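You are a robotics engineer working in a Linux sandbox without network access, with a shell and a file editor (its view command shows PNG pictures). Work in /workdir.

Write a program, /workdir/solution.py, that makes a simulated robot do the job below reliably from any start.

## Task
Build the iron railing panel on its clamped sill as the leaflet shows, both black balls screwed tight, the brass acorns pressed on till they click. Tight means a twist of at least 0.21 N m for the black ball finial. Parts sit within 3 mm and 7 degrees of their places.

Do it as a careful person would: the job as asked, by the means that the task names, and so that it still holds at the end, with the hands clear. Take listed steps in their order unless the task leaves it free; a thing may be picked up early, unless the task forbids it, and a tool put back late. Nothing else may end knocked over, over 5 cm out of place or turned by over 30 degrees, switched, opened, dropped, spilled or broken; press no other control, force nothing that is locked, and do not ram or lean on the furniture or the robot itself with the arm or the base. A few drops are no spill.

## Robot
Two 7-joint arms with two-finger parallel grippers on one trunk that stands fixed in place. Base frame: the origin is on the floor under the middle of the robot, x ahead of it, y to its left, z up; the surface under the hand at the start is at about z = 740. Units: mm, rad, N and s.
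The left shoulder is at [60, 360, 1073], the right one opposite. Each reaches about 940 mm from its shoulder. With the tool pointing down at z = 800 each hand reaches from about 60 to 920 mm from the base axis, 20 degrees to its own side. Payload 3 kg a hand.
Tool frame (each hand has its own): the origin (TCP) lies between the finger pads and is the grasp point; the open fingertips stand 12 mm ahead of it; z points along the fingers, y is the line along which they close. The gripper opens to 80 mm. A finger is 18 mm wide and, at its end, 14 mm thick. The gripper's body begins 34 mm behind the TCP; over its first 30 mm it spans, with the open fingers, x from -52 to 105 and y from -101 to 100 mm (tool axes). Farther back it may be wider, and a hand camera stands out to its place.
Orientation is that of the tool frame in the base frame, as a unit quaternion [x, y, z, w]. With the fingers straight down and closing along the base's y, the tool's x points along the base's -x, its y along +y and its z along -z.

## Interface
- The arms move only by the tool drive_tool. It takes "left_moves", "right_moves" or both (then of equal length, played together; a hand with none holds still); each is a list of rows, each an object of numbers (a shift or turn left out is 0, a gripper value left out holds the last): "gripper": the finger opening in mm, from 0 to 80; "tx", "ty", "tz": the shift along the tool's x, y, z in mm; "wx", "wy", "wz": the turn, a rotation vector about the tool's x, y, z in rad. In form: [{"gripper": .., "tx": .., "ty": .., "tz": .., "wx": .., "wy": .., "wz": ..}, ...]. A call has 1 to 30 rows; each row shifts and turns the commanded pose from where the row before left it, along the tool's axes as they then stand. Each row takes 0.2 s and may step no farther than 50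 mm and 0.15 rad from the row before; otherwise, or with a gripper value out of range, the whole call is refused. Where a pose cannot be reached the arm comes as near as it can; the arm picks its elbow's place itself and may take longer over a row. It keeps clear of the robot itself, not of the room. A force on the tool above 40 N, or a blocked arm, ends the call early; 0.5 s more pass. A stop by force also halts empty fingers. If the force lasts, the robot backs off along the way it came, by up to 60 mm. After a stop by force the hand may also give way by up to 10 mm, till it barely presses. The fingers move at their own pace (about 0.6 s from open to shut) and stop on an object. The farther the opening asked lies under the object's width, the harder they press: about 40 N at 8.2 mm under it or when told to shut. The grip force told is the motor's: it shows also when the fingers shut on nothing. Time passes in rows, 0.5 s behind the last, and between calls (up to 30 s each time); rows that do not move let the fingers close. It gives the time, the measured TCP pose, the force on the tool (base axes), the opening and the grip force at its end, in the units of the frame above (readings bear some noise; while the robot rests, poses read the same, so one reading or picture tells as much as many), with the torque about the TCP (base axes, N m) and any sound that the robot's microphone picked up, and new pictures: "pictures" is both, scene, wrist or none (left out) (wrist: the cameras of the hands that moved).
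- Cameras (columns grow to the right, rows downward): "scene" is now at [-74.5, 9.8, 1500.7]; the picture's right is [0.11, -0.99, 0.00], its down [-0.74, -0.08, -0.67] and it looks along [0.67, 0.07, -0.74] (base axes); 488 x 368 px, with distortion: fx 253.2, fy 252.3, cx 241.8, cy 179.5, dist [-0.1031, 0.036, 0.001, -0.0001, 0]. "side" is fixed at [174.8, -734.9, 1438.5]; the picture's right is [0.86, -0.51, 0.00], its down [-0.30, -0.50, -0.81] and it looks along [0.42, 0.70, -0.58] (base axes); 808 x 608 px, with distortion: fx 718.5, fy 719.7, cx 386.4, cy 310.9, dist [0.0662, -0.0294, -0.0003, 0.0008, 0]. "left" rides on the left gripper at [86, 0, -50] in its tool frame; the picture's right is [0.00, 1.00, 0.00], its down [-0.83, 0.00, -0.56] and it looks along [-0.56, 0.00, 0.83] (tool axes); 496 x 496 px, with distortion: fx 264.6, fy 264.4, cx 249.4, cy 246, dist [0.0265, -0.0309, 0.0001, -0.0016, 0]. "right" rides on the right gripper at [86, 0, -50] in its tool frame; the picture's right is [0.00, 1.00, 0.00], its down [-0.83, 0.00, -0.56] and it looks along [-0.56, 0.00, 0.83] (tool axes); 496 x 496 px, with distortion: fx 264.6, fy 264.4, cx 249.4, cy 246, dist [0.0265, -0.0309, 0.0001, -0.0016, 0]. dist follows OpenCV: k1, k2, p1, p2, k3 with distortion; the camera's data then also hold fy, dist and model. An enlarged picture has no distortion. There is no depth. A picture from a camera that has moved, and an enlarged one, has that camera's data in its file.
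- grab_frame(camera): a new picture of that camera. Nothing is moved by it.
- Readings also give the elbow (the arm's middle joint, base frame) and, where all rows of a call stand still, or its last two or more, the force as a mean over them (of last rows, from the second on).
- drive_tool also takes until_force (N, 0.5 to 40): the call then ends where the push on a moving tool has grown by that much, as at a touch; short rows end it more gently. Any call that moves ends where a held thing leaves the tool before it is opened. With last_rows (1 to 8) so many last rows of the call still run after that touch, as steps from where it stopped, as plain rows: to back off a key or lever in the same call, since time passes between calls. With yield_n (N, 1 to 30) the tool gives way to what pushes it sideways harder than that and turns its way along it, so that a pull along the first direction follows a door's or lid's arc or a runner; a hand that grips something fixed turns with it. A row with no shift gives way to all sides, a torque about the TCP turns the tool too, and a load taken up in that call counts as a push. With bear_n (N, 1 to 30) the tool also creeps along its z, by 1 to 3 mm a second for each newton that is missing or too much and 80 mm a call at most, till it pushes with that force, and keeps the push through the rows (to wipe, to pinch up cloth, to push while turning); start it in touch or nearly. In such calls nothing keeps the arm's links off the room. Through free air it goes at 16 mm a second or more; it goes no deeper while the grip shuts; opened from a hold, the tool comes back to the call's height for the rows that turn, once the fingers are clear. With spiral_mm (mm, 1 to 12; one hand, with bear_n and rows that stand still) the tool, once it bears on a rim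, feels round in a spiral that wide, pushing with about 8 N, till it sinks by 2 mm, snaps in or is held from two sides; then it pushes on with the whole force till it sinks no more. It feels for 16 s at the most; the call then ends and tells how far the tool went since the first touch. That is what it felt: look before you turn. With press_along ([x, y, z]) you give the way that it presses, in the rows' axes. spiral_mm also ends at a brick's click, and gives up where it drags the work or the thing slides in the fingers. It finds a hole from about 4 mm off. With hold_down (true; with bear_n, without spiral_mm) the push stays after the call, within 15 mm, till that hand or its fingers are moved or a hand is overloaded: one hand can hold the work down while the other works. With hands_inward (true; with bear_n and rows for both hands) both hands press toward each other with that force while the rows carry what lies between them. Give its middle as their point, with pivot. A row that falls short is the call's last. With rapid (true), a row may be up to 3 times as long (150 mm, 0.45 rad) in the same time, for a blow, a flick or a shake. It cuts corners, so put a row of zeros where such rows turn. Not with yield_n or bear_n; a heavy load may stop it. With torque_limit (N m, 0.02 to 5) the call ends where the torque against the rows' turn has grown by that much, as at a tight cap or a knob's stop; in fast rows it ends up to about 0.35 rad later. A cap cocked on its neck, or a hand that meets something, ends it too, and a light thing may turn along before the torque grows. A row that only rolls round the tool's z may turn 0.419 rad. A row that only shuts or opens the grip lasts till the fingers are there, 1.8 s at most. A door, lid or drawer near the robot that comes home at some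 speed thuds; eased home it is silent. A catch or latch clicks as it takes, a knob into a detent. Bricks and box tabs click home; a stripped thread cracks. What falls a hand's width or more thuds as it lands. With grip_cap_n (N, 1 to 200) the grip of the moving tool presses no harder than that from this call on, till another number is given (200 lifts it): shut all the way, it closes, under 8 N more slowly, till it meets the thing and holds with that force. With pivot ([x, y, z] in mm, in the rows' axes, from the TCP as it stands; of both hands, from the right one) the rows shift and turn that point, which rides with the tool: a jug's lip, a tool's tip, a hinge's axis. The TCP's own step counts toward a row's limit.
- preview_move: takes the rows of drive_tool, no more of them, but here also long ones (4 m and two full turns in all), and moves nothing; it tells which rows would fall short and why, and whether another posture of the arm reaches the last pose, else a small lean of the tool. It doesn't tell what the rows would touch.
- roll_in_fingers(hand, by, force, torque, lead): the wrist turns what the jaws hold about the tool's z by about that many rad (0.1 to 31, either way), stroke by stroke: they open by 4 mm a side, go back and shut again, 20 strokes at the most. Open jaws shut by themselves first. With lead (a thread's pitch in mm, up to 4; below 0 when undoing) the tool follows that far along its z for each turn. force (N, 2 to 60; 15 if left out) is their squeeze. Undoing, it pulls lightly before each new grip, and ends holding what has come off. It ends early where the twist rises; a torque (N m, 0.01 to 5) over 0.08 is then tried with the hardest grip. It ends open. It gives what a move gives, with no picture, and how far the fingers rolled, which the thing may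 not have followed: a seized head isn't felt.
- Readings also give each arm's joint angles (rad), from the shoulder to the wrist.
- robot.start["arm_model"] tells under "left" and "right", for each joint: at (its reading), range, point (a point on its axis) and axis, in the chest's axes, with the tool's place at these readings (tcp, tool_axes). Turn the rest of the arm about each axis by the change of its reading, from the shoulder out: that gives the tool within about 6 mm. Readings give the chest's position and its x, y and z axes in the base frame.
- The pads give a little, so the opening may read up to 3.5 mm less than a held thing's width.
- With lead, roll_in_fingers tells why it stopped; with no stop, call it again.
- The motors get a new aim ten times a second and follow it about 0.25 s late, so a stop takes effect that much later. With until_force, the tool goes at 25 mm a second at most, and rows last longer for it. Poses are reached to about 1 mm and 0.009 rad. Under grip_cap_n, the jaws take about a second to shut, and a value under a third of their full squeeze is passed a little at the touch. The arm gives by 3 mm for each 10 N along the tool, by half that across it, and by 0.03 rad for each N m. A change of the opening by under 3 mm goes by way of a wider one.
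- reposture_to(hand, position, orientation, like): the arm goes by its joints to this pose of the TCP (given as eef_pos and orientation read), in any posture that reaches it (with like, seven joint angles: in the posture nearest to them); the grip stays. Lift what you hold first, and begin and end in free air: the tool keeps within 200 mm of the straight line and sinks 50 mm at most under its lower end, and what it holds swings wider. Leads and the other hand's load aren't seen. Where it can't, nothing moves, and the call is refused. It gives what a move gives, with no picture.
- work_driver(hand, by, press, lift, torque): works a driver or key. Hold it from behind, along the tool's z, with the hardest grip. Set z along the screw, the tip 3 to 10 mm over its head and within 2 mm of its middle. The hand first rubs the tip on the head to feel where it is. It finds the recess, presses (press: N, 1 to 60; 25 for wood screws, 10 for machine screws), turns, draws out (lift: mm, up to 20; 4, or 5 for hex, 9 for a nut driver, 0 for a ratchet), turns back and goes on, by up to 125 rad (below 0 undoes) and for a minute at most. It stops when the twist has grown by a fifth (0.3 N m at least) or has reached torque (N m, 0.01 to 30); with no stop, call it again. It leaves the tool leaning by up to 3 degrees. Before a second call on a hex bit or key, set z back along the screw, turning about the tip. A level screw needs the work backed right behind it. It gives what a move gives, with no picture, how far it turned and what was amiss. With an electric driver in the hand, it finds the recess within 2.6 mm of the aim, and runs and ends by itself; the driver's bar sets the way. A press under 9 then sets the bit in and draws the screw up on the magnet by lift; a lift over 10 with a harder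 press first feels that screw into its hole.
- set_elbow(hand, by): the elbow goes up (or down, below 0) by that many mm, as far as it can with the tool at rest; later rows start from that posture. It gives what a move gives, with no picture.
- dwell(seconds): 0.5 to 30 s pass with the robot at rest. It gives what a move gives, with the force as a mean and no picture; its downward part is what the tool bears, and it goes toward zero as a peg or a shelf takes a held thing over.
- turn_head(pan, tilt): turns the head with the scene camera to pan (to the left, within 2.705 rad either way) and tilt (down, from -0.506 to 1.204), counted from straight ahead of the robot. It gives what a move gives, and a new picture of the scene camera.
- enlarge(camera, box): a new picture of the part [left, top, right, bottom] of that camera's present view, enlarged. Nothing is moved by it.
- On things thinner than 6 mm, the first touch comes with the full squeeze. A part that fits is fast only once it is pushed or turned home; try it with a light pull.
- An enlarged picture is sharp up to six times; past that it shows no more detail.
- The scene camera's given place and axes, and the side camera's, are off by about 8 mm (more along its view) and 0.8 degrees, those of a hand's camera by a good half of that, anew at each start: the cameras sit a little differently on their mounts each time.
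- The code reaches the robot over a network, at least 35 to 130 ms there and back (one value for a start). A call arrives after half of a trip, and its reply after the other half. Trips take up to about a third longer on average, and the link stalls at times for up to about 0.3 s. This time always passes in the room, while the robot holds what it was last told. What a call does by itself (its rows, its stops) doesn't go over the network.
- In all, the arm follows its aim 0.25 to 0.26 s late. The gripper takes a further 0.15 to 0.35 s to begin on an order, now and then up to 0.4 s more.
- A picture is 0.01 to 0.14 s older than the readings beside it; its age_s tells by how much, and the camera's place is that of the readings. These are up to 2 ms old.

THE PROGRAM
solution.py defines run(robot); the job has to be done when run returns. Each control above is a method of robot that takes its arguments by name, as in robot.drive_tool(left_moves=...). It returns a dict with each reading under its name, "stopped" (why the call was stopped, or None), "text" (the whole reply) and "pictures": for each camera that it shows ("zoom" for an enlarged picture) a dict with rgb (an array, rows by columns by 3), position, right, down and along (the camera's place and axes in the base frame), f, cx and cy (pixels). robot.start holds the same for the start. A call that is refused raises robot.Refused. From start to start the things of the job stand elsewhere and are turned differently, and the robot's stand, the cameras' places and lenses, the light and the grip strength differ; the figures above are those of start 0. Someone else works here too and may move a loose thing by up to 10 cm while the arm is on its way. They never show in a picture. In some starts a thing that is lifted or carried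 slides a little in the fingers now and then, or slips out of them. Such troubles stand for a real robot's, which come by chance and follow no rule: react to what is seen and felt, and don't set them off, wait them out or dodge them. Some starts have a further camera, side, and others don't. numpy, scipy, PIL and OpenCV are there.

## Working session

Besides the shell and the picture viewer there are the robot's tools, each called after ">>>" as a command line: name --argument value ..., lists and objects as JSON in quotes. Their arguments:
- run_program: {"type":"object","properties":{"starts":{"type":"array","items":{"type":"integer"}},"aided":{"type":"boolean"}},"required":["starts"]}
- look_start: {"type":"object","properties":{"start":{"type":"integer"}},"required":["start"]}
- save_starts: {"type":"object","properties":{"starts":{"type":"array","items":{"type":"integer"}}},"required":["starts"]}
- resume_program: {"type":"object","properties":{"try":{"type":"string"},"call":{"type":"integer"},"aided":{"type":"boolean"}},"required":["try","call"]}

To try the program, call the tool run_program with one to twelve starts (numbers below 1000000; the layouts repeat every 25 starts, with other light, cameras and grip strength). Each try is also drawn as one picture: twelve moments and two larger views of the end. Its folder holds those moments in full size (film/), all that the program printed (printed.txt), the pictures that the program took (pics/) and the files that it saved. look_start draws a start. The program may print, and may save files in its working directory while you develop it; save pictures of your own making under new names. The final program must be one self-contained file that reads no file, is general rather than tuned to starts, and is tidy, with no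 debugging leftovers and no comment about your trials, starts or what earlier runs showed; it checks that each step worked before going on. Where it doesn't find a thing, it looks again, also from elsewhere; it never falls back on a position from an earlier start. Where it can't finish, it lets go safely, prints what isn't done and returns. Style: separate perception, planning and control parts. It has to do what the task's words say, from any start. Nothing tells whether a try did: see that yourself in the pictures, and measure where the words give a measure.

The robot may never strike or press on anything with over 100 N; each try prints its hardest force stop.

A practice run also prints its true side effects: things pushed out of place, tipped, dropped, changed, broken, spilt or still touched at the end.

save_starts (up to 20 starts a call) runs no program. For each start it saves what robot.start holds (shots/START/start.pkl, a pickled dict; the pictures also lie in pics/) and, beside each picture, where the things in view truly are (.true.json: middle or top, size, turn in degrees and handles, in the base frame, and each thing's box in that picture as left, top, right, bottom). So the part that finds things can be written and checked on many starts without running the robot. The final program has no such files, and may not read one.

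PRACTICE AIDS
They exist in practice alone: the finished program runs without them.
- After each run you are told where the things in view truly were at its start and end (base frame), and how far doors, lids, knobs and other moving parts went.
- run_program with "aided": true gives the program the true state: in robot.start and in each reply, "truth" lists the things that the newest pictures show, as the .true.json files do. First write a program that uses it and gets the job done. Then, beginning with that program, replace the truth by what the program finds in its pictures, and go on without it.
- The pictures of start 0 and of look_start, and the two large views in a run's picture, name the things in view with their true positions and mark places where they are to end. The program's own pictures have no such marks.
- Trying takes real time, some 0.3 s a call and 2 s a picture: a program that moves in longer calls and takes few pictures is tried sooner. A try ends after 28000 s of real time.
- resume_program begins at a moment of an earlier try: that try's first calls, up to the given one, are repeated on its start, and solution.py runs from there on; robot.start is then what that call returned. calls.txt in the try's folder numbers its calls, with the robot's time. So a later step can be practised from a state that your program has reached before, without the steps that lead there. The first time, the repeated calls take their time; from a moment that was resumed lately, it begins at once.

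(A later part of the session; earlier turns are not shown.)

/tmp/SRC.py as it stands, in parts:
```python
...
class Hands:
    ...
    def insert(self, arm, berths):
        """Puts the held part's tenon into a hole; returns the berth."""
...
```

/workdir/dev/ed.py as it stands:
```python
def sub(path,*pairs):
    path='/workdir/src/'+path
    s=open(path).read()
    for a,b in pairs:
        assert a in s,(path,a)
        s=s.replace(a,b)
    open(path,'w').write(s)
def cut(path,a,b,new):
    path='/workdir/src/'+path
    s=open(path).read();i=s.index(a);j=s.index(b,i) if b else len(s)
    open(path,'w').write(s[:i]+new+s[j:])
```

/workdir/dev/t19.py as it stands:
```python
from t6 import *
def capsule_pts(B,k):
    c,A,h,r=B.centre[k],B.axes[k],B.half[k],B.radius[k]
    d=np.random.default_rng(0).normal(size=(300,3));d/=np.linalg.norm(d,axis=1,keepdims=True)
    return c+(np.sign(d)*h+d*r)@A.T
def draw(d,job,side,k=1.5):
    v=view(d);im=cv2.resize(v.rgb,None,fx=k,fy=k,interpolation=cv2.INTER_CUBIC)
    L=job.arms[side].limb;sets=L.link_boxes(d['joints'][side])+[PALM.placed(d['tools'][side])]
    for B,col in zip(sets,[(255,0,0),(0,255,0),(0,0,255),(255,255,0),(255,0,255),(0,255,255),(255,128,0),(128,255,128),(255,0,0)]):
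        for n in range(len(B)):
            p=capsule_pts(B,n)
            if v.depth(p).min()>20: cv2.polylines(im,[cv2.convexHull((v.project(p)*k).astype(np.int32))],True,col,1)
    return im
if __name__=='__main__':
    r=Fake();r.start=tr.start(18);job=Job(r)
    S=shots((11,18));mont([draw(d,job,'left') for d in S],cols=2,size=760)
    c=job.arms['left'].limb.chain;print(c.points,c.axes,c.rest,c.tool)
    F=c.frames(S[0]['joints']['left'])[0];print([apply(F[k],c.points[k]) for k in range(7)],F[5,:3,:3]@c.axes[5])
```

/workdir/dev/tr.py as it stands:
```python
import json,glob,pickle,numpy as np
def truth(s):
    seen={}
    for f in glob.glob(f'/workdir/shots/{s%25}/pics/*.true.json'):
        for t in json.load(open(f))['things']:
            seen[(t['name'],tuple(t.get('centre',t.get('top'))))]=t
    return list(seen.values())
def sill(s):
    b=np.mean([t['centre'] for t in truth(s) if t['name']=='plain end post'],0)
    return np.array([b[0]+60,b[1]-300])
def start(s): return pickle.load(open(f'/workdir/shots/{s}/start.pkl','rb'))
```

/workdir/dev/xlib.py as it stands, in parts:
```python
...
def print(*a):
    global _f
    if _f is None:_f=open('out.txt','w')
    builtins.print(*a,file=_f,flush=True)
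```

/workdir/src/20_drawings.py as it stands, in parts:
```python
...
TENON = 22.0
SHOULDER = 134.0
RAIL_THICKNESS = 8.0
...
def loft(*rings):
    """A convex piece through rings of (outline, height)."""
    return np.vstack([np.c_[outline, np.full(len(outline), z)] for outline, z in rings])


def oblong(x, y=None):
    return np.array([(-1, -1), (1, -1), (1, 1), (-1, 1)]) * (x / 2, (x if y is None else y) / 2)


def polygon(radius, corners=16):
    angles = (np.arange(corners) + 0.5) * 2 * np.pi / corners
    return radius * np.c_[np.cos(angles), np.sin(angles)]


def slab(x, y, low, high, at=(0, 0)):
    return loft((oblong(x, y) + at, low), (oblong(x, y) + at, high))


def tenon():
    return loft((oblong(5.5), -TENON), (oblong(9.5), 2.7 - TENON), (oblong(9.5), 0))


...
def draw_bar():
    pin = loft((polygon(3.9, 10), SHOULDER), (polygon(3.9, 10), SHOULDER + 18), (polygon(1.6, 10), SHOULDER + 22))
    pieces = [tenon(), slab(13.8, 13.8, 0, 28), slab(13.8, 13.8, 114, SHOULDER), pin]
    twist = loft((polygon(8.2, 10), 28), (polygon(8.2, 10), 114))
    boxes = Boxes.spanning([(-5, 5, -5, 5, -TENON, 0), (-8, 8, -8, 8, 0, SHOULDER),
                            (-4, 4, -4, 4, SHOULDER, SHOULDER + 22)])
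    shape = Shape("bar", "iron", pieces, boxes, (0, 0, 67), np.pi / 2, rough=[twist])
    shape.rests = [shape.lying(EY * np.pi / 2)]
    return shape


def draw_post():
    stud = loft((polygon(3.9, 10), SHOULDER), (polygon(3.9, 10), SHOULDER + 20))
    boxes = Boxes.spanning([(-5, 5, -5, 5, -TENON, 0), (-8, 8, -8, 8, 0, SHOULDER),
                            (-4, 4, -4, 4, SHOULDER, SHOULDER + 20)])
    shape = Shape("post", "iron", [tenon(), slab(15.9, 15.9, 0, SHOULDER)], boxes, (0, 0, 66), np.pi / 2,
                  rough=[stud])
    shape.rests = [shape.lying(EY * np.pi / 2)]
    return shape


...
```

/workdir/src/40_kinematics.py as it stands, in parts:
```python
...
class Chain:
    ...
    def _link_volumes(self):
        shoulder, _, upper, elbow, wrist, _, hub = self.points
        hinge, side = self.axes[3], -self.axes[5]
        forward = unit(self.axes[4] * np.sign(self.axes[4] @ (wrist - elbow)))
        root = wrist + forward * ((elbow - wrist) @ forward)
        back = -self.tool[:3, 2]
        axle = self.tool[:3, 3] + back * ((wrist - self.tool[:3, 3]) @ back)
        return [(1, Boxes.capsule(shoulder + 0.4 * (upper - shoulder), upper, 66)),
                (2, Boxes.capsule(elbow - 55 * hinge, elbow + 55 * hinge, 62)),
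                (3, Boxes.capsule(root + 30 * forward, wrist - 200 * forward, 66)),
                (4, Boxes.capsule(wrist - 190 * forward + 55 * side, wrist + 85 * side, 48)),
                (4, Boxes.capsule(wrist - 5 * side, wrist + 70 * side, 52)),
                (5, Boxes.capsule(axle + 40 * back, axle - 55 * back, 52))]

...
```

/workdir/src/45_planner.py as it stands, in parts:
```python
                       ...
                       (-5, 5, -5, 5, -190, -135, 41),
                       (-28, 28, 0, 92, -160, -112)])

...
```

```bash
cd /workdir; cat src/75_hands.py src/80_job.py; cat dev/dbg.py dev/e6.py dev/res.py dev/ed.py
```

```text
# ======================================================================
# The job: taking, putting down and fitting a part
# ======================================================================

class Hands:
    """The hands' work on one part at a time."""

    def __init__(self, mover, lookout, transfers):
        self.mover, self.lookout, self.transfers = mover, lookout, transfers
        self.arms, self.bench = mover.arms, mover.bench

    def take(self, part, transfer):
        """Grips the part and lifts it into free air."""
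        arm, grasp = self.arms[transfer.side], transfer.grasp
        self.mover.go(arm.side, transfer.taking)
        if not self.lookout.still_there(part, arm.side):
            part.views = []
            raise Trouble(f"the {part.shape.name} is no longer where it was")
        part.views = []
        tool = part.frame @ grasp.hold
        height = transfer.taking.tools[0][2, 3] - tool[2, 3]
        arm.set_fingers(min(80.0, grasp.width + 2 * transfer.play))
        arm.check(arm.glide(shifted(tool, EZ * height)))
        short = arm.lower(tool, 5.0, beyond=0.0, step=5.0)
        if short < 2.5:
            arm.set_fingers(0)
        log('grip', part.shape.name, arm.side, 'short %.1f gap %.1f of %.1f' % (short, arm.gap, grasp.width), arm.force, 'lean %.2f' % lean_of(tool))
        if short >= 2.5 or not -4.0 < arm.gap - grasp.width < (2.5 if grasp.square else 5.0) and (grasp.square or arm.gap < 6):
            arm.set_fingers(min(80.0, grasp.width + 2 * transfer.play))
            arm.rise(height - short)
            part.failed.append(grasp.hold)
            raise Trouble(f"the fingers did not close on the {part.shape.name} as they should")
        arm.part, arm.held_gap, part.state = part, arm.gap, "held"
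        arm.grasp = Grasp(self.centred(inverse(part.frame) @ arm.tool, grasp.hold), grasp.width, square=grasp.square)
        arm.note_load()
        arm.check(arm.rise(height))

    @staticmethod
    def centred(hold, planned):
        """The hold once the pads have drawn the part into the middle between them and turned it flat."""
        offset = inverse(planned) @ hold
        return nudged(planned, np.r_[offset[:3, 3] * (1, 0, 1), turn_vector(offset[:3, :3]) * (0, 1, 0)])

    def bring(self, arm, berths):
        """Carries the held part over one of the berths; returns the plan and that berth, or None."""
        landing = self.transfers.landing(arm.side, arm.part, arm.grasp, berths)
        if landing is not None:
            self.mover.go(arm.side, landing[0])
        return landing

    def work_space(self, arm, plan):
        """The boxes that the arm needs on its way down."""
        low = arm.limb.chain.solve(plan.tools[-1], arm.limb.joints)[0][0]
        return self.mover.planner.body(arm.side, np.linspace(arm.limb.joints, low, 3), with_load=False)

    def line_up(self, arm, berths):
        """Brings the held part over a berth and measures it there; returns the plan and the berth."""
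        for _ in range(3):
            landing = self.bring(arm, berths)
            if landing is None:
                break
            plan, berth = landing
            before = arm.grasp.hold
            if not self.lookout.measure_held(arm, self.work_space(arm, plan)):
                raise Trouble(f"the {arm.part.shape.name} could not be made out in the fingers")
            arm.note_load()
            distance, angle = apart(before, arm.grasp.hold)
            if distance < 2.5 and angle < 0.06:
                goal = berth.frame @ arm.grasp.hold
                arm.check(arm.glide(shifted(goal, EZ * (plan.tools[0][2, 3] - plan.tools[1][2, 3]))))
                return landing
        raise Trouble(f"the {arm.part.shape.name} cannot be put in as it is held")

    def let_go(self, arm, plan, frame):
        """Opens the fingers round the part, which is to stay in this pose, and rises into free air."""
        part = arm.part
        arm.set_fingers(min(80.0, arm.grasp.width + 2 * plan.tag))
        part.frame, part.state, part.views = frame, "loose", []
        arm.part = None
        arm.note_load()
        arm.check(arm.rise(plan.tools[0][2, 3] - arm.aim[2, 3]))

    def set_down(self, arm, berths):
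        """Lays the held part on the table."""
        landing = self.bring(arm, berths)
        if landing is None:
            raise Trouble(f"there is no place to lay the {arm.part.shape.name} down")
        plan, berth = landing
        short = arm.lower(plan.tools[1], 3.0, beyond=4.0, step=3.0)
        log('set down', arm.part.shape.name, self.bench.local(berth.frame[:3, 3]), 'short %.1f' % short)
        self.let_go(arm, plan, berth.frame)

    def feel_in(self, arm, force, spiral):
        arm.drive([{}, {}], bear_n=force, spiral_mm=spiral, press_along=(-arm.tool[2, :3]).tolist())
        arm.aim = arm.tool
        arm.check(None)

    def insert(self, arm, berths):
        """Puts the held part's tenon into a hole; returns the berth."""
        for _ in range(3):
            plan, berth = self.line_up(arm, berths)
            goal = berth.frame @ arm.grasp.hold
            short = arm.lower(goal, 8.0, step=3.0)
            log('insert', arm.part.shape.name, self.bench.local(berth.frame[:3, 3]), 'short %.1f' % short, arm.force, 'lean %.2f' % lean_of(goal))
            if 2.0 < short < TENON + 3:
                self.feel_in(arm, 12.0, 5.0)
                short = arm.tool[2, 3] - goal[2, 3]
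                log('  spiral short %.1f' % short, arm.force, arm.tool[:3, 3] - goal[:3, 3])
            if short <= 2.0:
                self.let_go(arm, plan, berth.frame)
                return berth
            arm.check(arm.rise(plan.tools[0][2, 3] - arm.aim[2, 3]))
        raise Trouble(f"the {arm.part.shape.name} did not go into its hole")

    def lay_rail(self, arm, berths):
        """Lowers the rail over the pins and studs onto the shoulders; returns the berth."""
        for _ in range(3):
            plan, berth = self.line_up(arm, berths)
            goal = berth.frame @ arm.grasp.hold
            log('rail before', arm.force, arm.torque)
            short = arm.lower(goal, 4.0, step=2.0)
            log('rail short %.1f' % short, arm.force, arm.torque, arm.tool[:3, 3] - goal[:3, 3])
            if 2.0 < short < TENON + 3:
                self.feel_in(arm, 8.0, 3.0)
                short = arm.tool[2, 3] - goal[2, 3]
                log('  spiral short %.1f' % short, arm.force, arm.torque, arm.tool[:3, 3] - goal[:3, 3])
            if short <= 2.0:
                self.let_go(arm, plan, berth.frame)
                return berth
            arm.check(arm.rise(plan.tools[0][2, 3] - arm.aim[2, 3]))
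        raise Trouble("the rail did not go over the pins")

    def screw_on(self, arm, berths):
        """Sets the ball on its stud and screws it tight; returns the berth."""
        plan, berth = self.line_up(arm, berths)
        goal = berth.frame @ arm.grasp.hold
        short = arm.lower(goal, 4.0, step=2.0)
        log('ball short %.1f' % short, arm.force, arm.torque, arm.tool[:3, 3] - goal[:3, 3])
        for _ in range(4):
            reply = arm.rig.call("roll_in_fingers", hand=arm.side, by=31.0, force=20.0, torque=0.3, lead=THREAD_PITCH)
            arm.aim = arm.tool
            log('  rolled', arm.tool[:3, 3] - goal[:3, 3], reply['stopped'], reply['text'][-400:])
            if arm.tool[2, 3] - goal[2, 3] < 1.5:
                break
        self.let_go(arm, plan, berth.frame)
        return berth

    def press_on(self, arm, berths):
        """Presses the acorn onto its pin till it clicks; returns the berth."""
        plan, berth = self.line_up(arm, berths)
        goal = berth.frame @ arm.grasp.hold
        short = arm.lower(goal, 5.0, step=2.0)
        log('acorn short %.1f' % short, arm.force, arm.torque, arm.tool[:3, 3] - goal[:3, 3])
        short = arm.lower(goal, 28.0, beyond=12.0, step=1.0)
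        log('  pressed short %.1f' % short, arm.force, arm.rig.readings['text'][-300:])
        self.let_go(arm, plan, berth.frame)
        return berth
# ======================================================================
# The job: the leaflet's steps
# ======================================================================

@dataclass(eq=False)
class Seat:
    """A part's place in the panel, and the part once it is there."""
    shape: Shape
    frame: np.ndarray
    part: Thing = None

    def berths(self):
        turns = np.arange(0, 2 * np.pi - 1e-3, self.shape.period or np.pi / 8)
        frames = [self.frame @ turned(EZ * turn) for turn in turns]
        if self.shape is RAIL:
            frames += [frame @ turned(EY * np.pi) for frame in frames]
        return [Berth("seat", frame, seat=self) for frame in frames]


def panel_seats(sill):
    """The seats in the leaflet's order."""
    top = SILL_HEIGHT + SHOULDER
    steps = ((SCROLL, (-3, -1, 1, 3), SILL_HEIGHT), (BAR, (-2, 0, 2), SILL_HEIGHT), (POST, (-4, 4), SILL_HEIGHT),
             (RAIL, (0,), top + RAIL_THICKNESS / 2), (BALL, (-4, 4), top + RAIL_THICKNESS),
             (ACORN, (-2, 0, 2), top + RAIL_THICKNESS))
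    return [Seat(shape, sill @ pose((0, HOLE_PITCH * hole, height))) for shape, holes, height in steps for hole in holes]


class Job:
    """Builds the panel step by step."""

    def __init__(self, robot):
        self.rig = Rig(robot)
        self.arms = self.rig.arms
        self.mover = Mover(self.rig)
        self.eyes = Eyes(self.rig, self.mover)
        self.lookout = Lookout(self.mover, self.eyes)
        self.bench = self.transfers = self.hands = None
        self.seats = []
        self.setbacks = 0

    def set_up(self, bench):
        self.bench = bench
        self.transfers = Transfers(self.mover.planner, bench)
        self.hands = Hands(self.mover, self.lookout, self.transfers)
        self.seats = panel_seats(bench.frame)

    def open_berths(self, shape):
        return [berth for seat in self.seats if seat.shape is shape and seat.part is None for berth in seat.berths()]

    def onward(self, part, frame=None):
        """The transfer that can take the part to its seat once the steps before its own are done, or None."""
        first = min(k for k, seat in enumerate(self.seats) if seat.shape is part.shape)
        due = [seat for seat in self.seats[:first] if seat.part is None]
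        gone = [thing for thing in self.bench.things if thing.state == "loose" and any(seat.shape is thing.shape for seat in due)]
        return self.transfers.find(part, self.open_berths(part.shape), frame,
                                   ahead=[Thing(seat.shape, seat.frame) for seat in due], skip=gone)

    def resting_berths(self, part, spots, usual):
        shape = part.shape
        rests = shape.rests[:1] if usual else shape.rests
        flips = [np.eye(4)] + ([turned(EZ * np.pi)] if shape is SCROLL else [turned(EY * np.pi)] if shape is RAIL else [])
        if shape in (BAR, POST):
            flips = [turned(EZ * k * np.pi / 2) for k in range(4)]
        if shape in (BALL, ACORN):
            flips = [turned(EZ * k * np.pi / 4) for k in range(8)]
        return [Berth("table", spot.frame @ rest @ flip, spot.cost + 1.5 * angle_between(rest[2, :3], shape.rests[0][2, :3]))
                for spot in spots for rest in rests for flip in flips]

    def socket_berths(self, part):
        if part.shape not in (SCROLL, BAR, POST):
            return []
        return [Berth("socket", block.frame @ pose(socket, rotation(EZ * k * np.pi / 2)), 1.0)
                for block in self.bench.of(BLOCK, "fixed") for socket in BLOCK_SOCKETS for k in range(4)
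                if part.shape.boxes.placed(block.frame @ pose(socket)).gaps(self.bench.thing_boxes([part, block])).min() > 8]

    def way_round(self, part):
        """A transfer to a place from which the part can go to its seat, or else to an easier place."""
        fallback = None
        for spots in self.transfers.table_berths(part) if part.shape not in (BAR, POST) else ():
            berths = self.resting_berths(part, spots, usual=True)
            for _ in range(3):
                transfer = self.transfers.find(part, berths)
                if transfer is None:
                    break
                if self.onward(part, transfer.berth.frame):
                    return transfer
                fallback = fallback or transfer
                berths = [berth for berth in berths if angle_between(berth.frame[:3, 2], transfer.berth.frame[:3, 2]) > 0.8]
        transfer = self.transfers.find(part, self.socket_berths(part)) or fallback
        for spots in self.transfers.table_berths(part) if transfer is None else ():
            transfer = transfer or self.transfers.find(part, self.resting_berths(part, spots, usual=False))
        return transfer

    def carry_out(self, part, transfer):
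        log('transfer', part.shape.name, self.bench.local(part.middle), '->', transfer.berth.kind, self.bench.local(transfer.berth.frame[:3, 3]), transfer.side, 'width', transfer.grasp.width, 'cost %.2f' % transfer.cost, 'leans %.2f %.2f' % (lean_of(part.frame @ transfer.grasp.hold), lean_of(transfer.berth.frame @ transfer.grasp.hold)))
        self.hands.take(part, transfer)
        arm = self.arms[transfer.side]
        if transfer.berth.kind == "table":
            self.hands.set_down(arm, [transfer.berth])
        elif transfer.berth.kind == "socket":
            self.hands.insert(arm, self.socket_berths(part))
        else:
            work = {"rail": self.hands.lay_rail, "ball": self.hands.screw_on, "acorn": self.hands.press_on}
            berth = work.get(part.shape.name, self.hands.insert)(arm, self.open_berths(part.shape))
            if not self.lookout.seated(part, arm.side):
                raise Trouble(f"the {part.shape.name} does not sit in its place")
            berth.seat.part, part.state = part, "fitted"

    def measured(self, part):
        if not part.views and not self.lookout.inspect(part):
            self.lookout.survey(part.middle)
            return False
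        return True

    def advance(self, shape):
        """Brings one part of this shape one move nearer to its seat."""
        parts = self.bench.of(shape, "loose")
        if not parts:
            self.lookout.survey()
            raise Trouble(f"a {shape.name} was not found")
        for plan in (self.onward, self.way_round):
            for part in sorted(parts, key=self.distance_to_panel):
                if not self.measured(part):
                    return
                transfer = plan(part)
                if transfer is not None:
                    self.carry_out(part, transfer)
                    return
        for part in parts:
            part.views = []
        raise Trouble(f"no {shape.name} can be taken hold of")

    def distance_to_panel(self, part):
        return part.boxes().gaps(Boxes.spanning([(-8, 8, -140, 140, 0, 100)]).placed(self.bench.frame), 600.0).min()

    def hemmed_in(self, part):
        """Whether the panel, as it grows, would keep the hands from the part."""
        return self.distance_to_panel(part) < 60 if part.shape is SCROLL else self.onward(part) is None

    def make_room(self, shapes):
        """Moves one of the parts that would be hemmed in; tells whether there may be more to do."""
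        for part in [part for shape in shapes for part in self.bench.of(shape, "loose")]:
            if self.hemmed_in(part):
                if not self.measured(part):
                    return True
                transfer = self.way_round(part) if self.hemmed_in(part) else None
                if transfer is not None:
                    self.carry_out(part, transfer)
                    self.measured(part)
                    return True
        return False

    def put_away(self, arm):
        """Lays down whatever the hand still holds, and looks for the part if it has dropped."""
        part = arm.part
        part.frame = arm.tool @ inverse(arm.grasp.hold)
        if arm.gap < 4:
            arm.part, part.state = None, "missing"
            arm.note_load()
            self.mover.back_off(arm.side)
            self.lookout.survey(part.middle)
            return
        self.mover.back_off(arm.side)
        places = [self.resting_berths(part, spots, usual) for usual in (True, False)
                  for spots in self.transfers.table_berths(part)]
        sockets = self.socket_berths(part)
        if part.shape in (BAR, POST) and self.transfers.landing(arm.side, part, arm.grasp, sockets):
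            self.hands.insert(arm, sockets)
            return
        self.hands.set_down(arm, next((berths for berths in places
                                       if self.transfers.landing(arm.side, part, arm.grasp, berths)), []))

    def attempt(self, step, *arguments):
        """Takes a step with both hands empty; what goes wrong in it is told and counted."""
        try:
            for arm in self.arms.values():
                if arm.part is not None:
                    self.put_away(arm)
                    return True
            return step(*arguments)
        except Trouble as trouble:
            log('TROUBLE', trouble, _n[0])
            print(f"Setback: {trouble}.")
            self.setbacks += 1
            return True
        finally:
            checkpoint(self)

    def build(self):
        """Takes the leaflet's steps in their order, and stops at one that cannot be done."""
        for shape in (SCROLL, BAR, POST, RAIL, BALL, ACORN):
            self.setbacks = 0
            blocked = {"scroll": (SCROLL, RAIL, BALL, ACORN), "bar": (RAIL, BALL, ACORN)}.get(shape.name, ())
            for _ in range(12 if self.open_berths(shape) else 0):
                if not self.attempt(self.make_room, blocked) or self.setbacks > 5:
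                    break
            self.setbacks = 0
            for _ in range(30):
                if self.open_berths(shape) and self.setbacks <= 8:
                    self.attempt(self.advance, shape)
            if self.open_berths(shape):
                return

# ---- development logging ----
import builtins, pickle, time
_f = open('out.txt', 'w')
_t0 = time.time()
def log(*a):
    np.set_printoptions(precision=2, suppress=True, linewidth=170)
    builtins.print(*a, file=_f, flush=True)
_call = Rig.call
_cf = open('trace.txt', 'w')
_n = [0]
def _traced(self, control, **k):
    t = time.time(); _n[0] += 1
    try:
        r = _call(self, control, **k)
    except Exception as e:
        builtins.print(_n[0], control, 'REFUSED', e, file=_cf, flush=True); raise
    h = k.get('hand') or ('left' if 'left_moves' in k else 'right' if 'right_moves' in k else None)
    s = {a: (len(b) if a.endswith('moves') and len(b) > 1 else ([{x: round(y, 3) for x, y in b[0].items() if abs(y) > 1e-4 or x == 'gripper'}] if a.endswith('moves') else b)) for a, b in k.items() if a not in ('like', 'orientation', 'position')}
    extra = [l for l in r['text'].split('\n') if not l.startswith(('left_', 'right_', 'time_s', 'chest', 'head', 'left joints', 'right joints', 'taken', 'truth'))]
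    if h: extra += [r.get(h + x) for x in ('_eef_pos', '_wrist_force', '_finger_gap', '_finger_force')]
    builtins.print(_n[0], '%.0f/%.1f' % (time.time() - _t0, time.time() - t), r.get('time_s'), control, s, extra, file=_cf, flush=True)
    return r
Rig.call = _traced
_shots = []
_view_of = Eyes.view_of
def _keep(self, name, picture, frame):
    v = _view_of(self, name, picture, frame)
    b = self.mover.bench
    pk = lambda B: (B.centre, B.axes, B.half, B.radius)
    d = dict(n=len(_shots), call=_n[0], name=name, picture=picture, frame=frame, white=np.median(self.whites[name], axis=0), last_white=self.whites[name][-1],
             robot=[pk(x) for x in v.robot], tools={s: a.tool for s, a in self.arms.items()}, gaps={s: a.gap for s, a in self.arms.items()},
             joints={s: a.limb.joints for s, a in self.arms.items()},
             things=b and [(t.shape.name, t.frame, t.state) for t in b.things], truth=self.rig.readings.get('truth'))
    d['picture'] = {k: (cv2.imencode('.png', x)[1] if k == 'rgb' else x) for k, x in picture.items()}
    v.n = len(_shots); _shots.append(1)
    with open('shots.pkl', 'ab') as f: pickle.dump(d, f)
    return v
Eyes.view_of = _keep
import base64, traceback
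_SHAPES={s.name:s for s in (SCROLL,BAR,POST,RAIL,BALL,ACORN,LEAFLET,RACK,BLOCK,BATTEN,SILL)}
_START={}
def checkpoint(job):
    b=job.bench
    lens={k:{x:(np.zeros(y.shape[:2]+(3,),'uint8').shape if x=='rgb' else y) for x,y in p.items()} for k,p in job.rig.robot.start['pictures'].items()}
    d=dict(things=[(t.shape.name,t.frame,t.state) for t in b.things],mounts=job.eyes.mounts,offsets=job.eyes.offsets,whites=job.eyes.whites,call=_n[0],
      seats=[b.things.index(s.part) if s.part else None for s in job.seats],lens=lens,arm_model=job.rig.robot.start['arm_model'],
      arms={s:(a.aim,a.part and b.things.index(a.part),a.part and (a.grasp.hold,a.grasp.width,a.grasp.square),a.held_gap) for s,a in job.arms.items()})
    with open('states.pkl','ab') as f: pickle.dump(d,f)
    log('-- call',_n[0],'t',job.rig.readings['time_s'],'real %.0f'%(time.time()-_t0),'cpu %.0f'%time.process_time())
class _Proxy:
    def __init__(s,r,start): s._r=r;s.start=start
    def __getattr__(s,k): return getattr(s._r,k)
def resumed(robot,blob):
    d=pickle.loads(base64.b64decode(blob))
    st=dict(robot.start);st['arm_model']=d['arm_model']
    st['pictures']={k:{x:(np.zeros(y,'uint8') if x=='rgb' else y) for x,y in p.items()} for k,p in d['lens'].items()}
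    job=Job(_Proxy(robot,st));_n[0]=d['call']
    b=Bench(d['things'][0][1]);b.things+=[Thing(_SHAPES[n],f,s) for n,f,s in d['things'][1:]]
    job.mover.bench=b;job.mover.unseen=Boxes.spanning([]);job.eyes.level=b.level
    job.eyes.mounts,job.eyes.offsets,job.eyes.whites=d['mounts'],d['offsets'],d['whites']
    job.set_up(b)
    for s,k in zip(job.seats,d['seats']): s.part=None if k is None else b.things[k]
    for s,(aim,k,g,gap) in d['arms'].items():
        a=job.arms[s];a.aim=aim;a.held_gap=gap
        if k: a.part=b.things[k];a.grasp=Grasp(g[0],g[1],square=g[2]);a.note_load()
    return job
def run(robot):
    try:
        job=Job(robot)
        job.set_up(Setup(job.mover,job.eyes,job.lookout).run());checkpoint(job)
        job.build()
        for side in SIDES: job.mover.park(side)
    except Exception: log(traceback.format_exc())
    log('time',time.time()-_t0,time.process_time())
# usage: res.py RUN START CALL [body-file]  -> solution.py that resumes from that checkpoint
import sys,pickle,base64,subprocess
run,st,call=map(int,sys.argv[1:4])
with open('/workdir/runs/%03d_start%d/states.pkl'%(run,st),'rb') as f:
    while True:
        d=pickle.load(f)
        if d['call']==call: break
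body=open('/workdir/dev/'+sys.argv[4]).read() if len(sys.argv)>4 else 'def body(job):\n    job.build()\n'
open('/workdir/dev/_res.py','w').write('BLOB=%r\n'%base64.b64encode(pickle.dumps(d))+body+'''
def run(robot):
    try: body(resumed(robot,BLOB))
    except Exception: log(traceback.format_exc())
    log('time',time.time()-_t0,time.process_time())
''')
subprocess.run(['/workdir/dev/build.sh','_res.py'])
def sub(path,*pairs):
    path='/workdir/src/'+path
    s=open(path).read()
    for a,b in pairs:
        assert a in s,(path,a)
        s=s.replace(a,b)
    open(path,'w').write(s)
def cut(path,a,b,new):
    path='/workdir/src/'+path
    s=open(path).read();i=s.index(a);j=s.index(b,i) if b else len(s)
    open(path,'w').write(s[:i]+new+s[j:])
```

```bash
cd /workdir; cat dev/t20.py dev/off.py dev/t6.py; tail -60 runs/011_start18/out.txt
```

```text
from t19 import *
ims=[]
for st in range(25):
    s=tr.start(st)
    if 'side' not in s['pictures'] or len(ims)>=6: continue
    r=Fake();r.start=s;job=Job(r)
    if not ims: print(job.arms['right'].limb.chain.axes)
    for cam in ('side','scene'):
        p=s['pictures'][cam];v=picture_view(p,picture_frame(p));k=800/v.width;im=cv2.resize(p['rgb'],None,fx=k,fy=k)
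        for side,a in job.arms.items():
            sets=a.limb.link_boxes()+[PALM.placed(a.tool)]
            for B,col in zip(sets,[(255,0,0),(0,255,0),(0,0,255),(255,255,0),(255,0,255),(0,255,255),(255,128,0),(128,255,128),(255,0,0)]):
                for n in range(len(B)):
                    q=capsule_pts(B,n)
                    if v.depth(q).min()>20: cv2.polylines(im,[cv2.convexHull((v.project(q)*k).astype(np.int32))],True,col,1)
        ims.append(im)
mont(ims,cols=2,size=800)
im=Image.open('/workdir/pics/m.png');a=np.array(im);Image.fromarray(np.vstack([a[k*800:k*800+450] for k in range(3)])).save('/workdir/pics/m.png')
import glob,pickle,sys,time,types
sys.path.insert(0,'/workdir/dev')
exec(compile('\n\n'.join(open(f).read() for f in sorted(glob.glob('/workdir/src/[0-9]*.py'))),'SRC','exec'),globals())
open('/tmp/SRC.py','w').write('\n\n'.join(open(f).read() for f in sorted(glob.glob('/workdir/src/[0-9]*.py'))))
import tr
from mont import mont
from PIL import Image
np.set_printoptions(precision=2,suppress=True,linewidth=170)
log=print
SHAPES={s.name:s for s in (SCROLL,BAR,POST,RAIL,BALL,ACORN,LEAFLET,RACK,BLOCK,BATTEN,SILL)}
def rundir(n): return glob.glob(f'/workdir/runs/{n:03d}_*')[0] if isinstance(n,int) else '/workdir/runs/%03d_start%d'%n
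def shots(n):
    out=[]
    with open(rundir(n)+'/shots.pkl','rb') as f:
        while True:
            try: out.append(pickle.load(f))
            except EOFError: return out
def view(d):
    p=dict(d['picture']);p['rgb']=cv2.imdecode(p['rgb'],cv2.IMREAD_COLOR)
    v=picture_view(p,d['frame'],d['white'],tuple(Boxes(*x) for x in d['robot']));v.rgb=p['rgb'];v.n=d['n'];return v
def bench_of(things):
    b=Bench(things[0][1]);b.things+= [Thing(SHAPES[n],f,s) for n,f,s in things[1:]];return b
def show(v,things=(),sight=None,k=1):
    im=(np.clip(v.image*(.72,.62,.48),0,1)**.75*255).astype('uint8')
    if sight is not None: im[~sight.open]=(im[~sight.open]*.5+(0,0,90)).astype('uint8')
    im=cv2.resize(im,None,fx=k,fy=k,interpolation=cv2.INTER_CUBIC)
    for t in things:
        p,_=outline(v,t.shape,t.frame)
        if len(p):
            for u in (v.project(apply(t.frame,p))+.5)*k-.5:
                if 0<=u[0]<im.shape[1]-1 and 0<=u[1]<im.shape[0]-1: im[int(round(u[1])),int(round(u[0]))]=(0,255,0)
    return im
from off import *
from t4 import err
class Fake:
    Refused=ValueError
def offline_job(st,key=None):
    key=key or (8,st);S=shots(key);U=pickle.load(open(rundir(key)+'/setup.pkl','rb'))
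    r=Fake();r.start=tr.start(st%25);job=Job(r)
    for side,a in job.arms.items(): a.limb.joints=S[0]['joints'][side];a.limb.tool=S[0]['tools'][side]
    b=job.mover.bench=bench_of(U['things']);job.mover.unseen=Boxes.spanning([])
    if 'views' in U:
        V=[view(S[k]) for k in U['views']]
        su=Setup(job.mover,job.eyes,job.lookout);su.place_fixtures(b,V);su.place_parts(b,V)
    job.set_up(b);return job
if __name__=='__main__':
  for st in map(int,sys.argv[1:]):
    t0=time.time();job=offline_job(st);b=job.bench;T=tr.truth(st);print('setup',time.time()-t0)
    for p in b.things:
        if p.state=='missing':print('MISSING',p.shape.name)
        if p.state!='loose':continue
        t0=time.time();t=job.onward(p);t1=time.time()
        w=t or job.way_round(p)
        print(p.shape.name,b.local(p.middle).round(),*err(p,T),'%.1f %.1f'%(t1-t0,time.time()-t1),w and (w.side,w.berth.kind,b.local(w.berth.frame[:3,3]).round().tolist(),w.grasp.width,w.play,round(w.cost,2),round(lean_of(p.frame@w.grasp.hold),2),round(lean_of(w.berth.frame@w.grasp.hold),2)))
[-0.58  0.62  0.09  2.13 -0.12  0.4  -0.39] [[ -1.    0.    0.  558.5]
 [ -0.    1.   -0.  620.1]
 [ -0.   -0.   -1.  754.7]
 [  0.    0.    0.    1. ]] [274.1, 491.3, 1284.9]
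0 [] 80.0 80.0
1 [] 80.0 80.0
2 [] 80.0 80.0
3 [] 80.0 80.0
4 [('post', 52)] 80.0 80.0
5 [('bar', 53)] 80.0 80.0
6 [('rack', 21), ('bar', 57), ('bar', 16), ('post', 35)] 80.0 2.150643666189591
time 115.90364027023315 1.110770487
```

```bash
cd /workdir; python3 - <<'E'
import sys; sys.path.insert(0,'dev')
from ed import *
sub('40_kinematics.py',("hinge, side = self.axes[3], -self.axes[5]","hinge, side = self.axes[3], -self.axes[5] * np.sign(shoulder[1])"))
E
cd dev; python3 t20.py
```

```text
[[ 0.    0.    1.  ]
 [-0.35  0.94  0.  ]
 [-0.07 -0.02  1.  ]
 [-0.43  0.9  -0.01]
 [ 0.73  0.34 -0.59]
 [-0.42  0.91  0.  ]
 [ 0.    0.   -1.  ]]
```

View /workdir/pics/m.png

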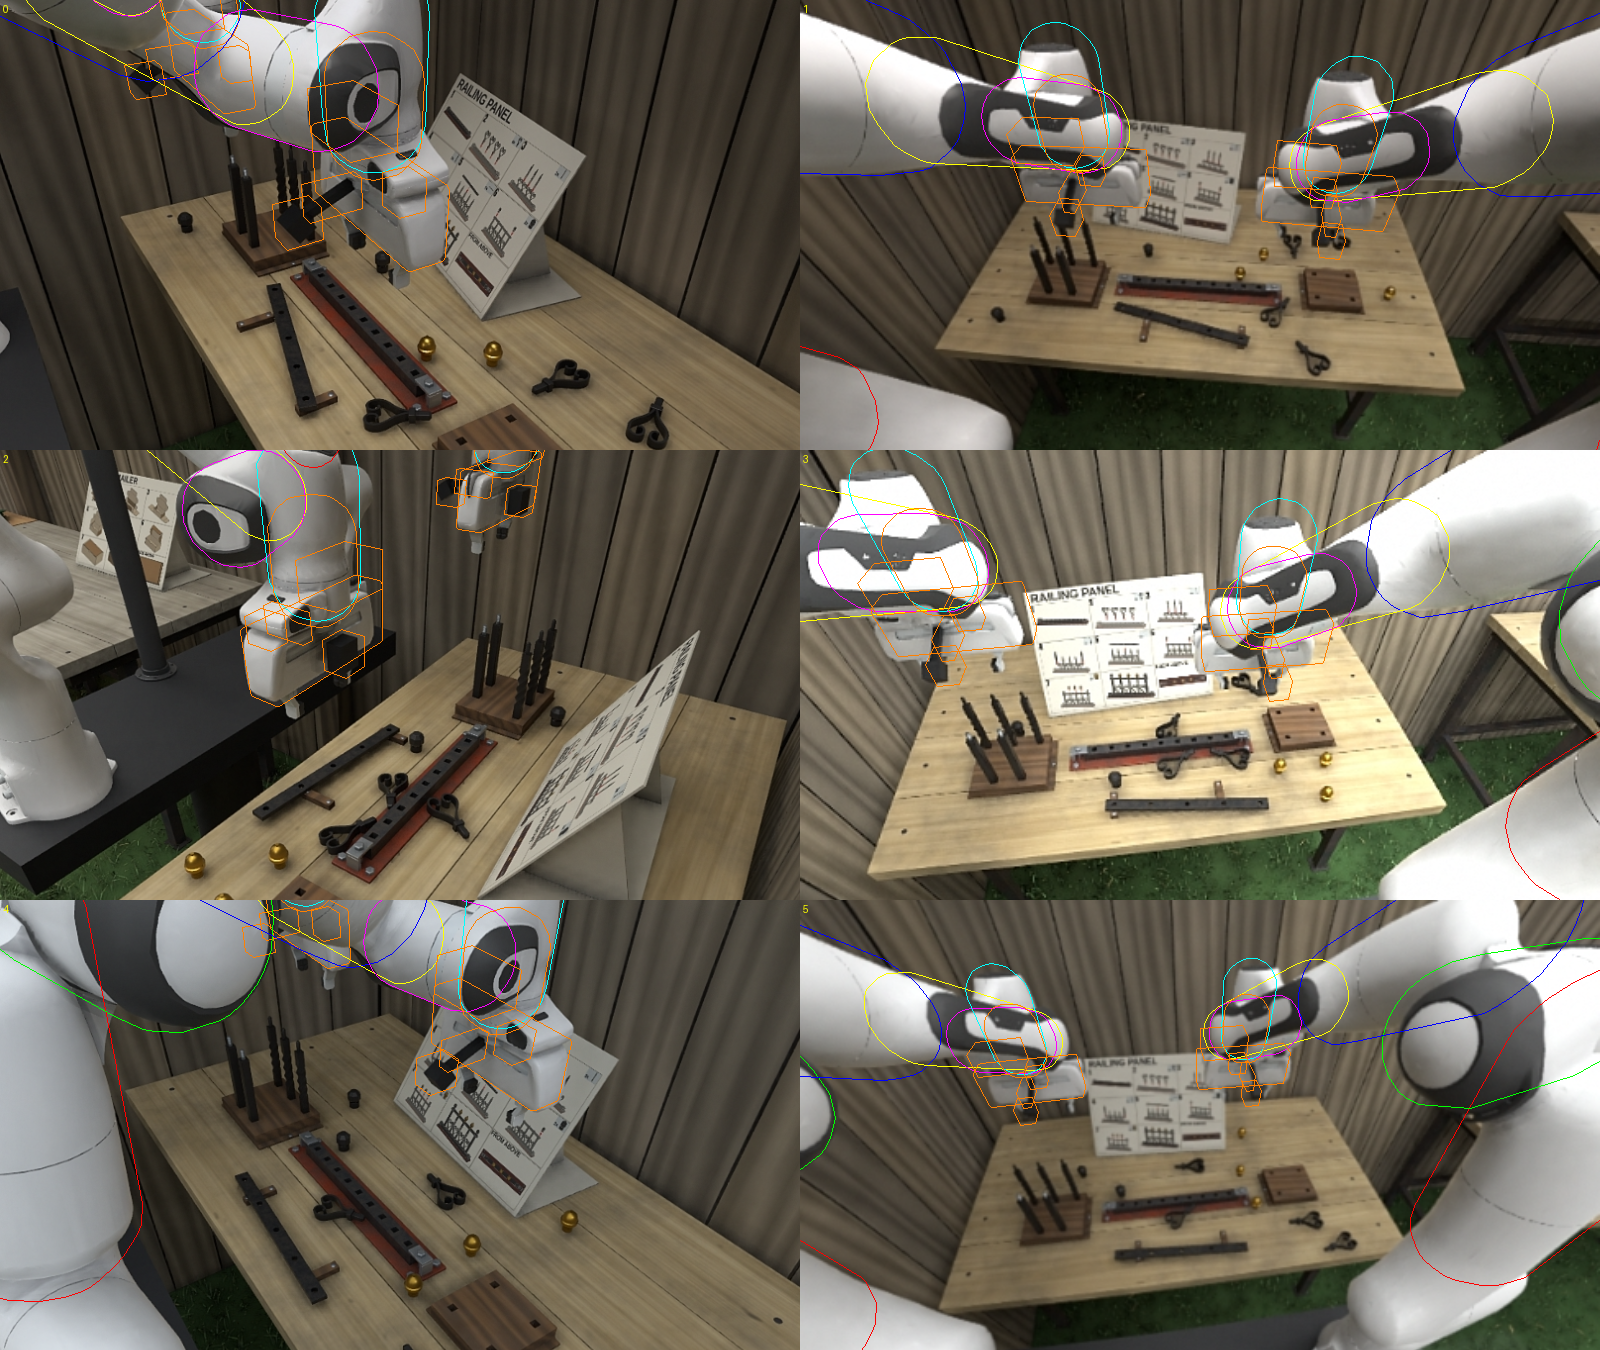

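```bash
cd /workdir; python3 - <<'E'
import sys; sys.path.insert(0,'dev')
from ed import *
sub('45_planner.py',("(-28, 28, 0, 92, -160, -112)","(-28, 28, -92, 92, -160, -112)"))
sub('20_drawings.py',("SHOULDER = 134.0","SHOULDER = 135.0"),
("def slab(x, y, low, high, at=(0, 0)):",'''def bevelled(width, bevel):
    """A square with its corners cut."""
    return np.vstack([oblong(width, width - 2 * bevel), oblong(width - 2 * bevel, width)])


def slab(x, y, low, high, at=(0, 0)):'''),
("loft((oblong(5.5), -TENON), (oblong(9.5), 2.7 - TENON), (oblong(9.5), 0))","loft((oblong(5.5), -TENON), (bevelled(9.8, 0.8), 2.9 - TENON), (bevelled(9.8, 0.8), 0))"),
("(polygon(1.6, 10), SHOULDER + 22))","(polygon(1.85, 10), SHOULDER + 21))"),
('''    pieces = [tenon(), slab(13.8, 13.8, 0, 28), slab(13.8, 13.8, 114, SHOULDER), pin]
    twist = loft((polygon(8.2, 10), 28), (polygon(8.2, 10), 114))''','''    square = bevelled(13.85, 0.8)
    pieces = [tenon(), loft((square, 0), (square, 29)), loft((square, 113), (square, SHOULDER)), pin]
    twist = loft((polygon(8.2, 10), 29), (polygon(8.2, 10), 113))'''),
("(-4, 4, -4, 4, SHOULDER, SHOULDER + 22)","(-4, 4, -4, 4, SHOULDER, SHOULDER + 21)"),
("(polygon(3.9, 10), SHOULDER + 20))","(polygon(3.9, 10), SHOULDER + 19))\n    shaft = loft((bevelled(15.55, 0.5), 0), (bevelled(15.55, 0.5), SHOULDER))"),
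("(-4, 4, -4, 4, SHOULDER, SHOULDER + 20)","(-4, 4, -4, 4, SHOULDER, SHOULDER + 19)"),
('''[tenon(), slab(15.9, 15.9, 0, SHOULDER)], boxes, (0, 0, 66), np.pi / 2,
                  rough=[stud])''','''[tenon(), shaft], boxes, (0, 0, 66), np.pi / 2, rough=[stud])'''))
E
grep -n "calibration\|seated\|insert\|held" runs/010_start18/out.txt | head -70; python3 - <<'E'
import json,glob
f=glob.glob('/workdir/shots/18/*.true.json')+glob.glob('/workdir/shots/18/pics/*.true.json')
for t in json.load(open(f[0])) if isinstance(json.load(open(f[0])),list) else json.load(open(f[0]))['things']: print(t)
E
```

```text
4:calibration right (array([-0.52,  2.41,  4.36]), array([-3.84,  6.09,  1.58]), array([564.97, 119.86, 739.93]), 3.1994426287646776, 0.09553736474454487)
6:calibration left (array([-0.02, -0.8 , -9.75]), array([-0.28,  1.65,  4.55]), array([565.  , 119.61, 740.39]), 4.095599022863536, 0.0664121627518046)
43:held scroll [32, 33] 0.79 0.80 slide [-0.57 -0.24  0.53] turn [-1.16 15.42  0.05]
44:insert scroll [   0.  -112.5   28. ] short 0.9 [ 0.3 -0.6  0.7] lean 0.80
45:seated? scroll [34, 35] 0.65 0.96 [0.27 0.45 0.96] lean 0.004
51:held scroll [39, 40] 0.63 0.96 slide [-0.13  0.04  1.07] turn [ 4.03 -8.54 -0.61]
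52:insert scroll [ -0.  112.5  28. ] short 1.1 [ 0.7 -0.1  0.4] lean 1.58
53:seated? scroll [41, 42] 0.81 1.00 [0.33 0.32 1.11] lean 0.006
59:held scroll [46, 47] 0.64 0.96 slide [-0.    0.29  0.88] turn [  3.92 -13.26   0.35]
60:insert scroll [ 0.  37.5 28. ] short 0.9 [-0.7 -0.3  0.5] lean 1.32
61:seated? scroll [48, 49] 0.71 0.99 [-0.14  0.24  0.75] lean 0.007
67:held scroll [53, 54] 0.64 0.95 slide [-0.47  0.36  1.36] turn [ 11.9  -12.65  -9.26]
68:insert scroll [ -0.  -37.5  28. ] short 0.6 [ 0.   0.1 -0.4] lean 1.32
69:seated? scroll [55, 56] 0.72 0.99 [-0.52  0.38  1.09] lean 0.005
76:held bar [61, 62] 0.41 0.93 slide [ 1.46 -0.18  0.42] turn [ 4.58 -9.17 24.93]
77:insert bar [  0. -75.  28.] short 0.7 [-2.   0.2 -1.2] lean 0.01
78:seated? bar [63, 64] 0.53 0.90 [0.44 0.12 1.27] lean 0.002
84:held bar [68, 69] 0.42 0.97 slide [ 0.58 -0.31  0.29] turn [ 1.48 -1.8  27.18]
85:insert bar [ 0.  0. 28.] short 0.9 [ 0.2  0.8 -3.2] lean 0.00
86:seated? bar [70, 71] 0.45 0.90 [ 0.51 -0.57  1.58] lean 0.002
92:held bar [75, 76] 0.41 0.98 slide [ 1.35 -0.32  0.44] turn [ 1.67 -4.4  25.7 ]
93:insert bar [-0. 75. 28.] short 0.6 [-0.4  0.5 -0.8] lean 0.01
94:seated? bar [77, 78] 0.46 0.92 [ 1.44 -0.27  0.64] lean 0.006
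101:held post [83, 84] 0.68 0.97 slide [-0.71 -1.08 -0.65] turn [-2.75 -3.89 79.3 ]
102:held post [85, 86] 0.70 0.99 slide [ 0.01 -0.11 -0.19] turn [ 0.42 -0.76 23.3 ]
103:insert post [   0. -150.   28.] short 1.8 [-1.   0.4 -3.1] lean 0.01
104:seated? post [87, 88] 0.52 0.91 [1.59 1.44 1.64] lean 0.018
105:seated? post [87, 88, 89] 0.55 0.77 [-0.49  0.77  1.41] lean 0.001
111:held post [93, 94] 0.56 1.00 slide [-1.   -1.21 -0.86] turn [-5.24  9.1  96.58]
112:held post [95, 96] 0.58 0.88 slide [-4.77  0.68 -3.87] turn [ 4.45 -2.7  -7.42]
113:held post [97, 98] 0.55 0.98 slide [ 4.13 -0.43  2.53] turn [ 1.43 -4.84 84.76]
114:TROUBLE the post cannot be put in as it is held 495
116:held post [99, 100] 0.77 0.94 slide [0.65 0.15 1.82] turn [ -2.88  10.9  -72.97]
117:held post [101, 102] 0.74 0.98 slide [ 0.75 -0.04 -0.48] turn [-0.9  -6.74 -0.28]
118:insert post [ -21.26 -377.57   28.  ] short 0.9 [-0.8 -0.2  4.1] lean 0.01
124:held post [106] 0.72 0.99 slide [-3.51 -0.27  0.58] turn [ 0.21 14.53 -3.08]
125:held post [107, 108] 0.78 0.99 slide [ 2.75  0.58 -0.58] turn [   0.82  -15.69 -109.99]
126:held post [109, 110] 0.77 0.86 slide [0.45 0.37 1.1 ] turn [  0.97  -0.29 -51.83]
127:insert post [  0. 150.  28.] short 19.3 [-0.1 -0.8 -3.4] lean 0.00
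129:held post [111, 112] 0.78 0.77 slide [ 0.69  0.25 -0.37] turn [ -3.64  28.98 -31.57]
130:insert post [  0. 150.  28.] short 19.3 [-0.5  1.7 -1.9] lean 0.03
132:held post [113, 114] 0.77 0.77 slide [ 0.02  0.22 -0.82] turn [ -2.9   33.21 -29.07]
133:insert post [  0. 150.  28.] short 19.6 [-0.5  1.1 -1.4] lean 0.06
137:held post [115, 116] 0.79 0.69 slide [-2.5  -1.19 -2.38] turn [ 11.93  27.7  117.46]
138:held post [117, 118] 0.77 0.92 slide [-1.56 -0.01  0.77] turn [ 1.78 26.   15.33]
139:insert post [ -20.89 -291.57   28.  ] short -0.1 [-0.2  1.4  3.1] lean 0.12
{'name': 'twisted bar', 'centre': [605.0, 515.0, 835.0], 'size': [18.0, 18.0, 178.0], 'yaw': -90.0, 'tilt': 0, 'foot_top_z': [746.0, 924.0], 'box': [480, 144, 493, 194]}
{'name': 'twisted bar', 'centre': [605.0, 455.0, 835.0], 'size': [18.0, 18.0, 178.0], 'yaw': -90.0, 'tilt': 0, 'foot_top_z': [746.0, 924.0], 'box': [474, 158, 486, 208]}
{'name': 'twisted bar', 'centre': [605.0, 395.0, 835.0], 'size': [18.0, 18.0, 178.0], 'yaw': -90.0, 'tilt': 0, 'foot_top_z': [746.0, 924.0], 'box': [464, 172, 479, 223]}
{'name': 'plain end post', 'centre': [505.0, 485.0, 834.0], 'size': [16.0, 16.0, 176.0], 'yaw': -90.0, 'tilt': 0, 'foot_top_z': [746.0, 922.0], 'box': [442, 141, 453, 192]}
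{'name': 'plain end post', 'centre': [505.0, 425.0, 834.0], 'size': [16.0, 16.0, 176.0], 'yaw': -90.0, 'tilt': 0, 'foot_top_z': [746.0, 922.0], 'box': [433, 155, 445, 205]}
{'name': 'heart scroll', 'centre': [666.0, 1.0, 748.0], 'size': [52.0, 16.0, 93.0], 'yaw': 16.0, 'tilt': 91, 'foot_top_z': [739.0, 756.0], 'box': [425, 330, 448, 368]}
{'name': 'heart scroll', 'centre': [732.0, -175.0, 748.0], 'size': [52.0, 16.0, 93.0], 'yaw': -53.0, 'tilt': 91, 'foot_top_z': [739.0, 756.0], 'box': [414, 417, 460, 445]}
{'name': 'heart scroll', 'centre': [709.0, -362.0, 748.0], 'size': [52.0, 16.0, 93.0], 'yaw': -53.0, 'tilt': 91, 'foot_top_z': [739.0, 756.0], 'box': [366, 500, 417, 533]}
{'name': 'heart scroll', 'centre': [485.0, -335.0, 748.0], 'size': [52.0, 16.0, 93.0], 'yaw': 56.0, 'tilt': 91, 'foot_top_z': [739.0, 756.0], 'box': [282, 430, 315, 477]}
{'name': 'punched top rail', 'centre': [476.0, 162.0, 744.0], 'size': [336.0, 25.0, 8.0], 'yaw': -85.0, 'tilt': 0, 'foot_top_z': [740.0, 748.0], 'box': [361, 225, 413, 327]}
{'name': 'black ball finial', 'centre': [634.0, 207.0, 759.0], 'size': [29.0, 29.0, 38.0], 'yaw': 137.0, 'tilt': 0, 'foot_top_z': [740.0, 778.0], 'box': [449, 269, 460, 284]}
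{'name': 'black ball finial', 'centre': [705.0, 434.0, 759.0], 'size': [29.0, 29.0, 38.0], 'yaw': -152.0, 'tilt': 0, 'foot_top_z': [740.0, 778.0], 'box': [501, 216, 513, 231]}
{'name': 'brass acorn finial', 'centre': [387.0, -365.0, 761.0], 'size': [29.0, 29.0, 43.0], 'yaw': 133.0, 'tilt': 0, 'foot_top_z': [740.0, 783.0], 'box': [235, 435, 250, 451]}
{'name': 'brass acorn finial', 'centre': [413.0, 93.0, 761.0], 'size': [29.0, 29.0, 43.0], 'yaw': -171.0, 'tilt': 0, 'foot_top_z': [740.0, 783.0], 'box': [349, 274, 360, 288]}
{'name': 'brass acorn finial', 'centre': [475.0, -197.0, 761.0], 'size': [29.0, 29.0, 43.0], 'yaw': -66.0, 'tilt': 0, 'foot_top_z': [740.0, 783.0], 'box': [316, 380, 329, 396]}
```

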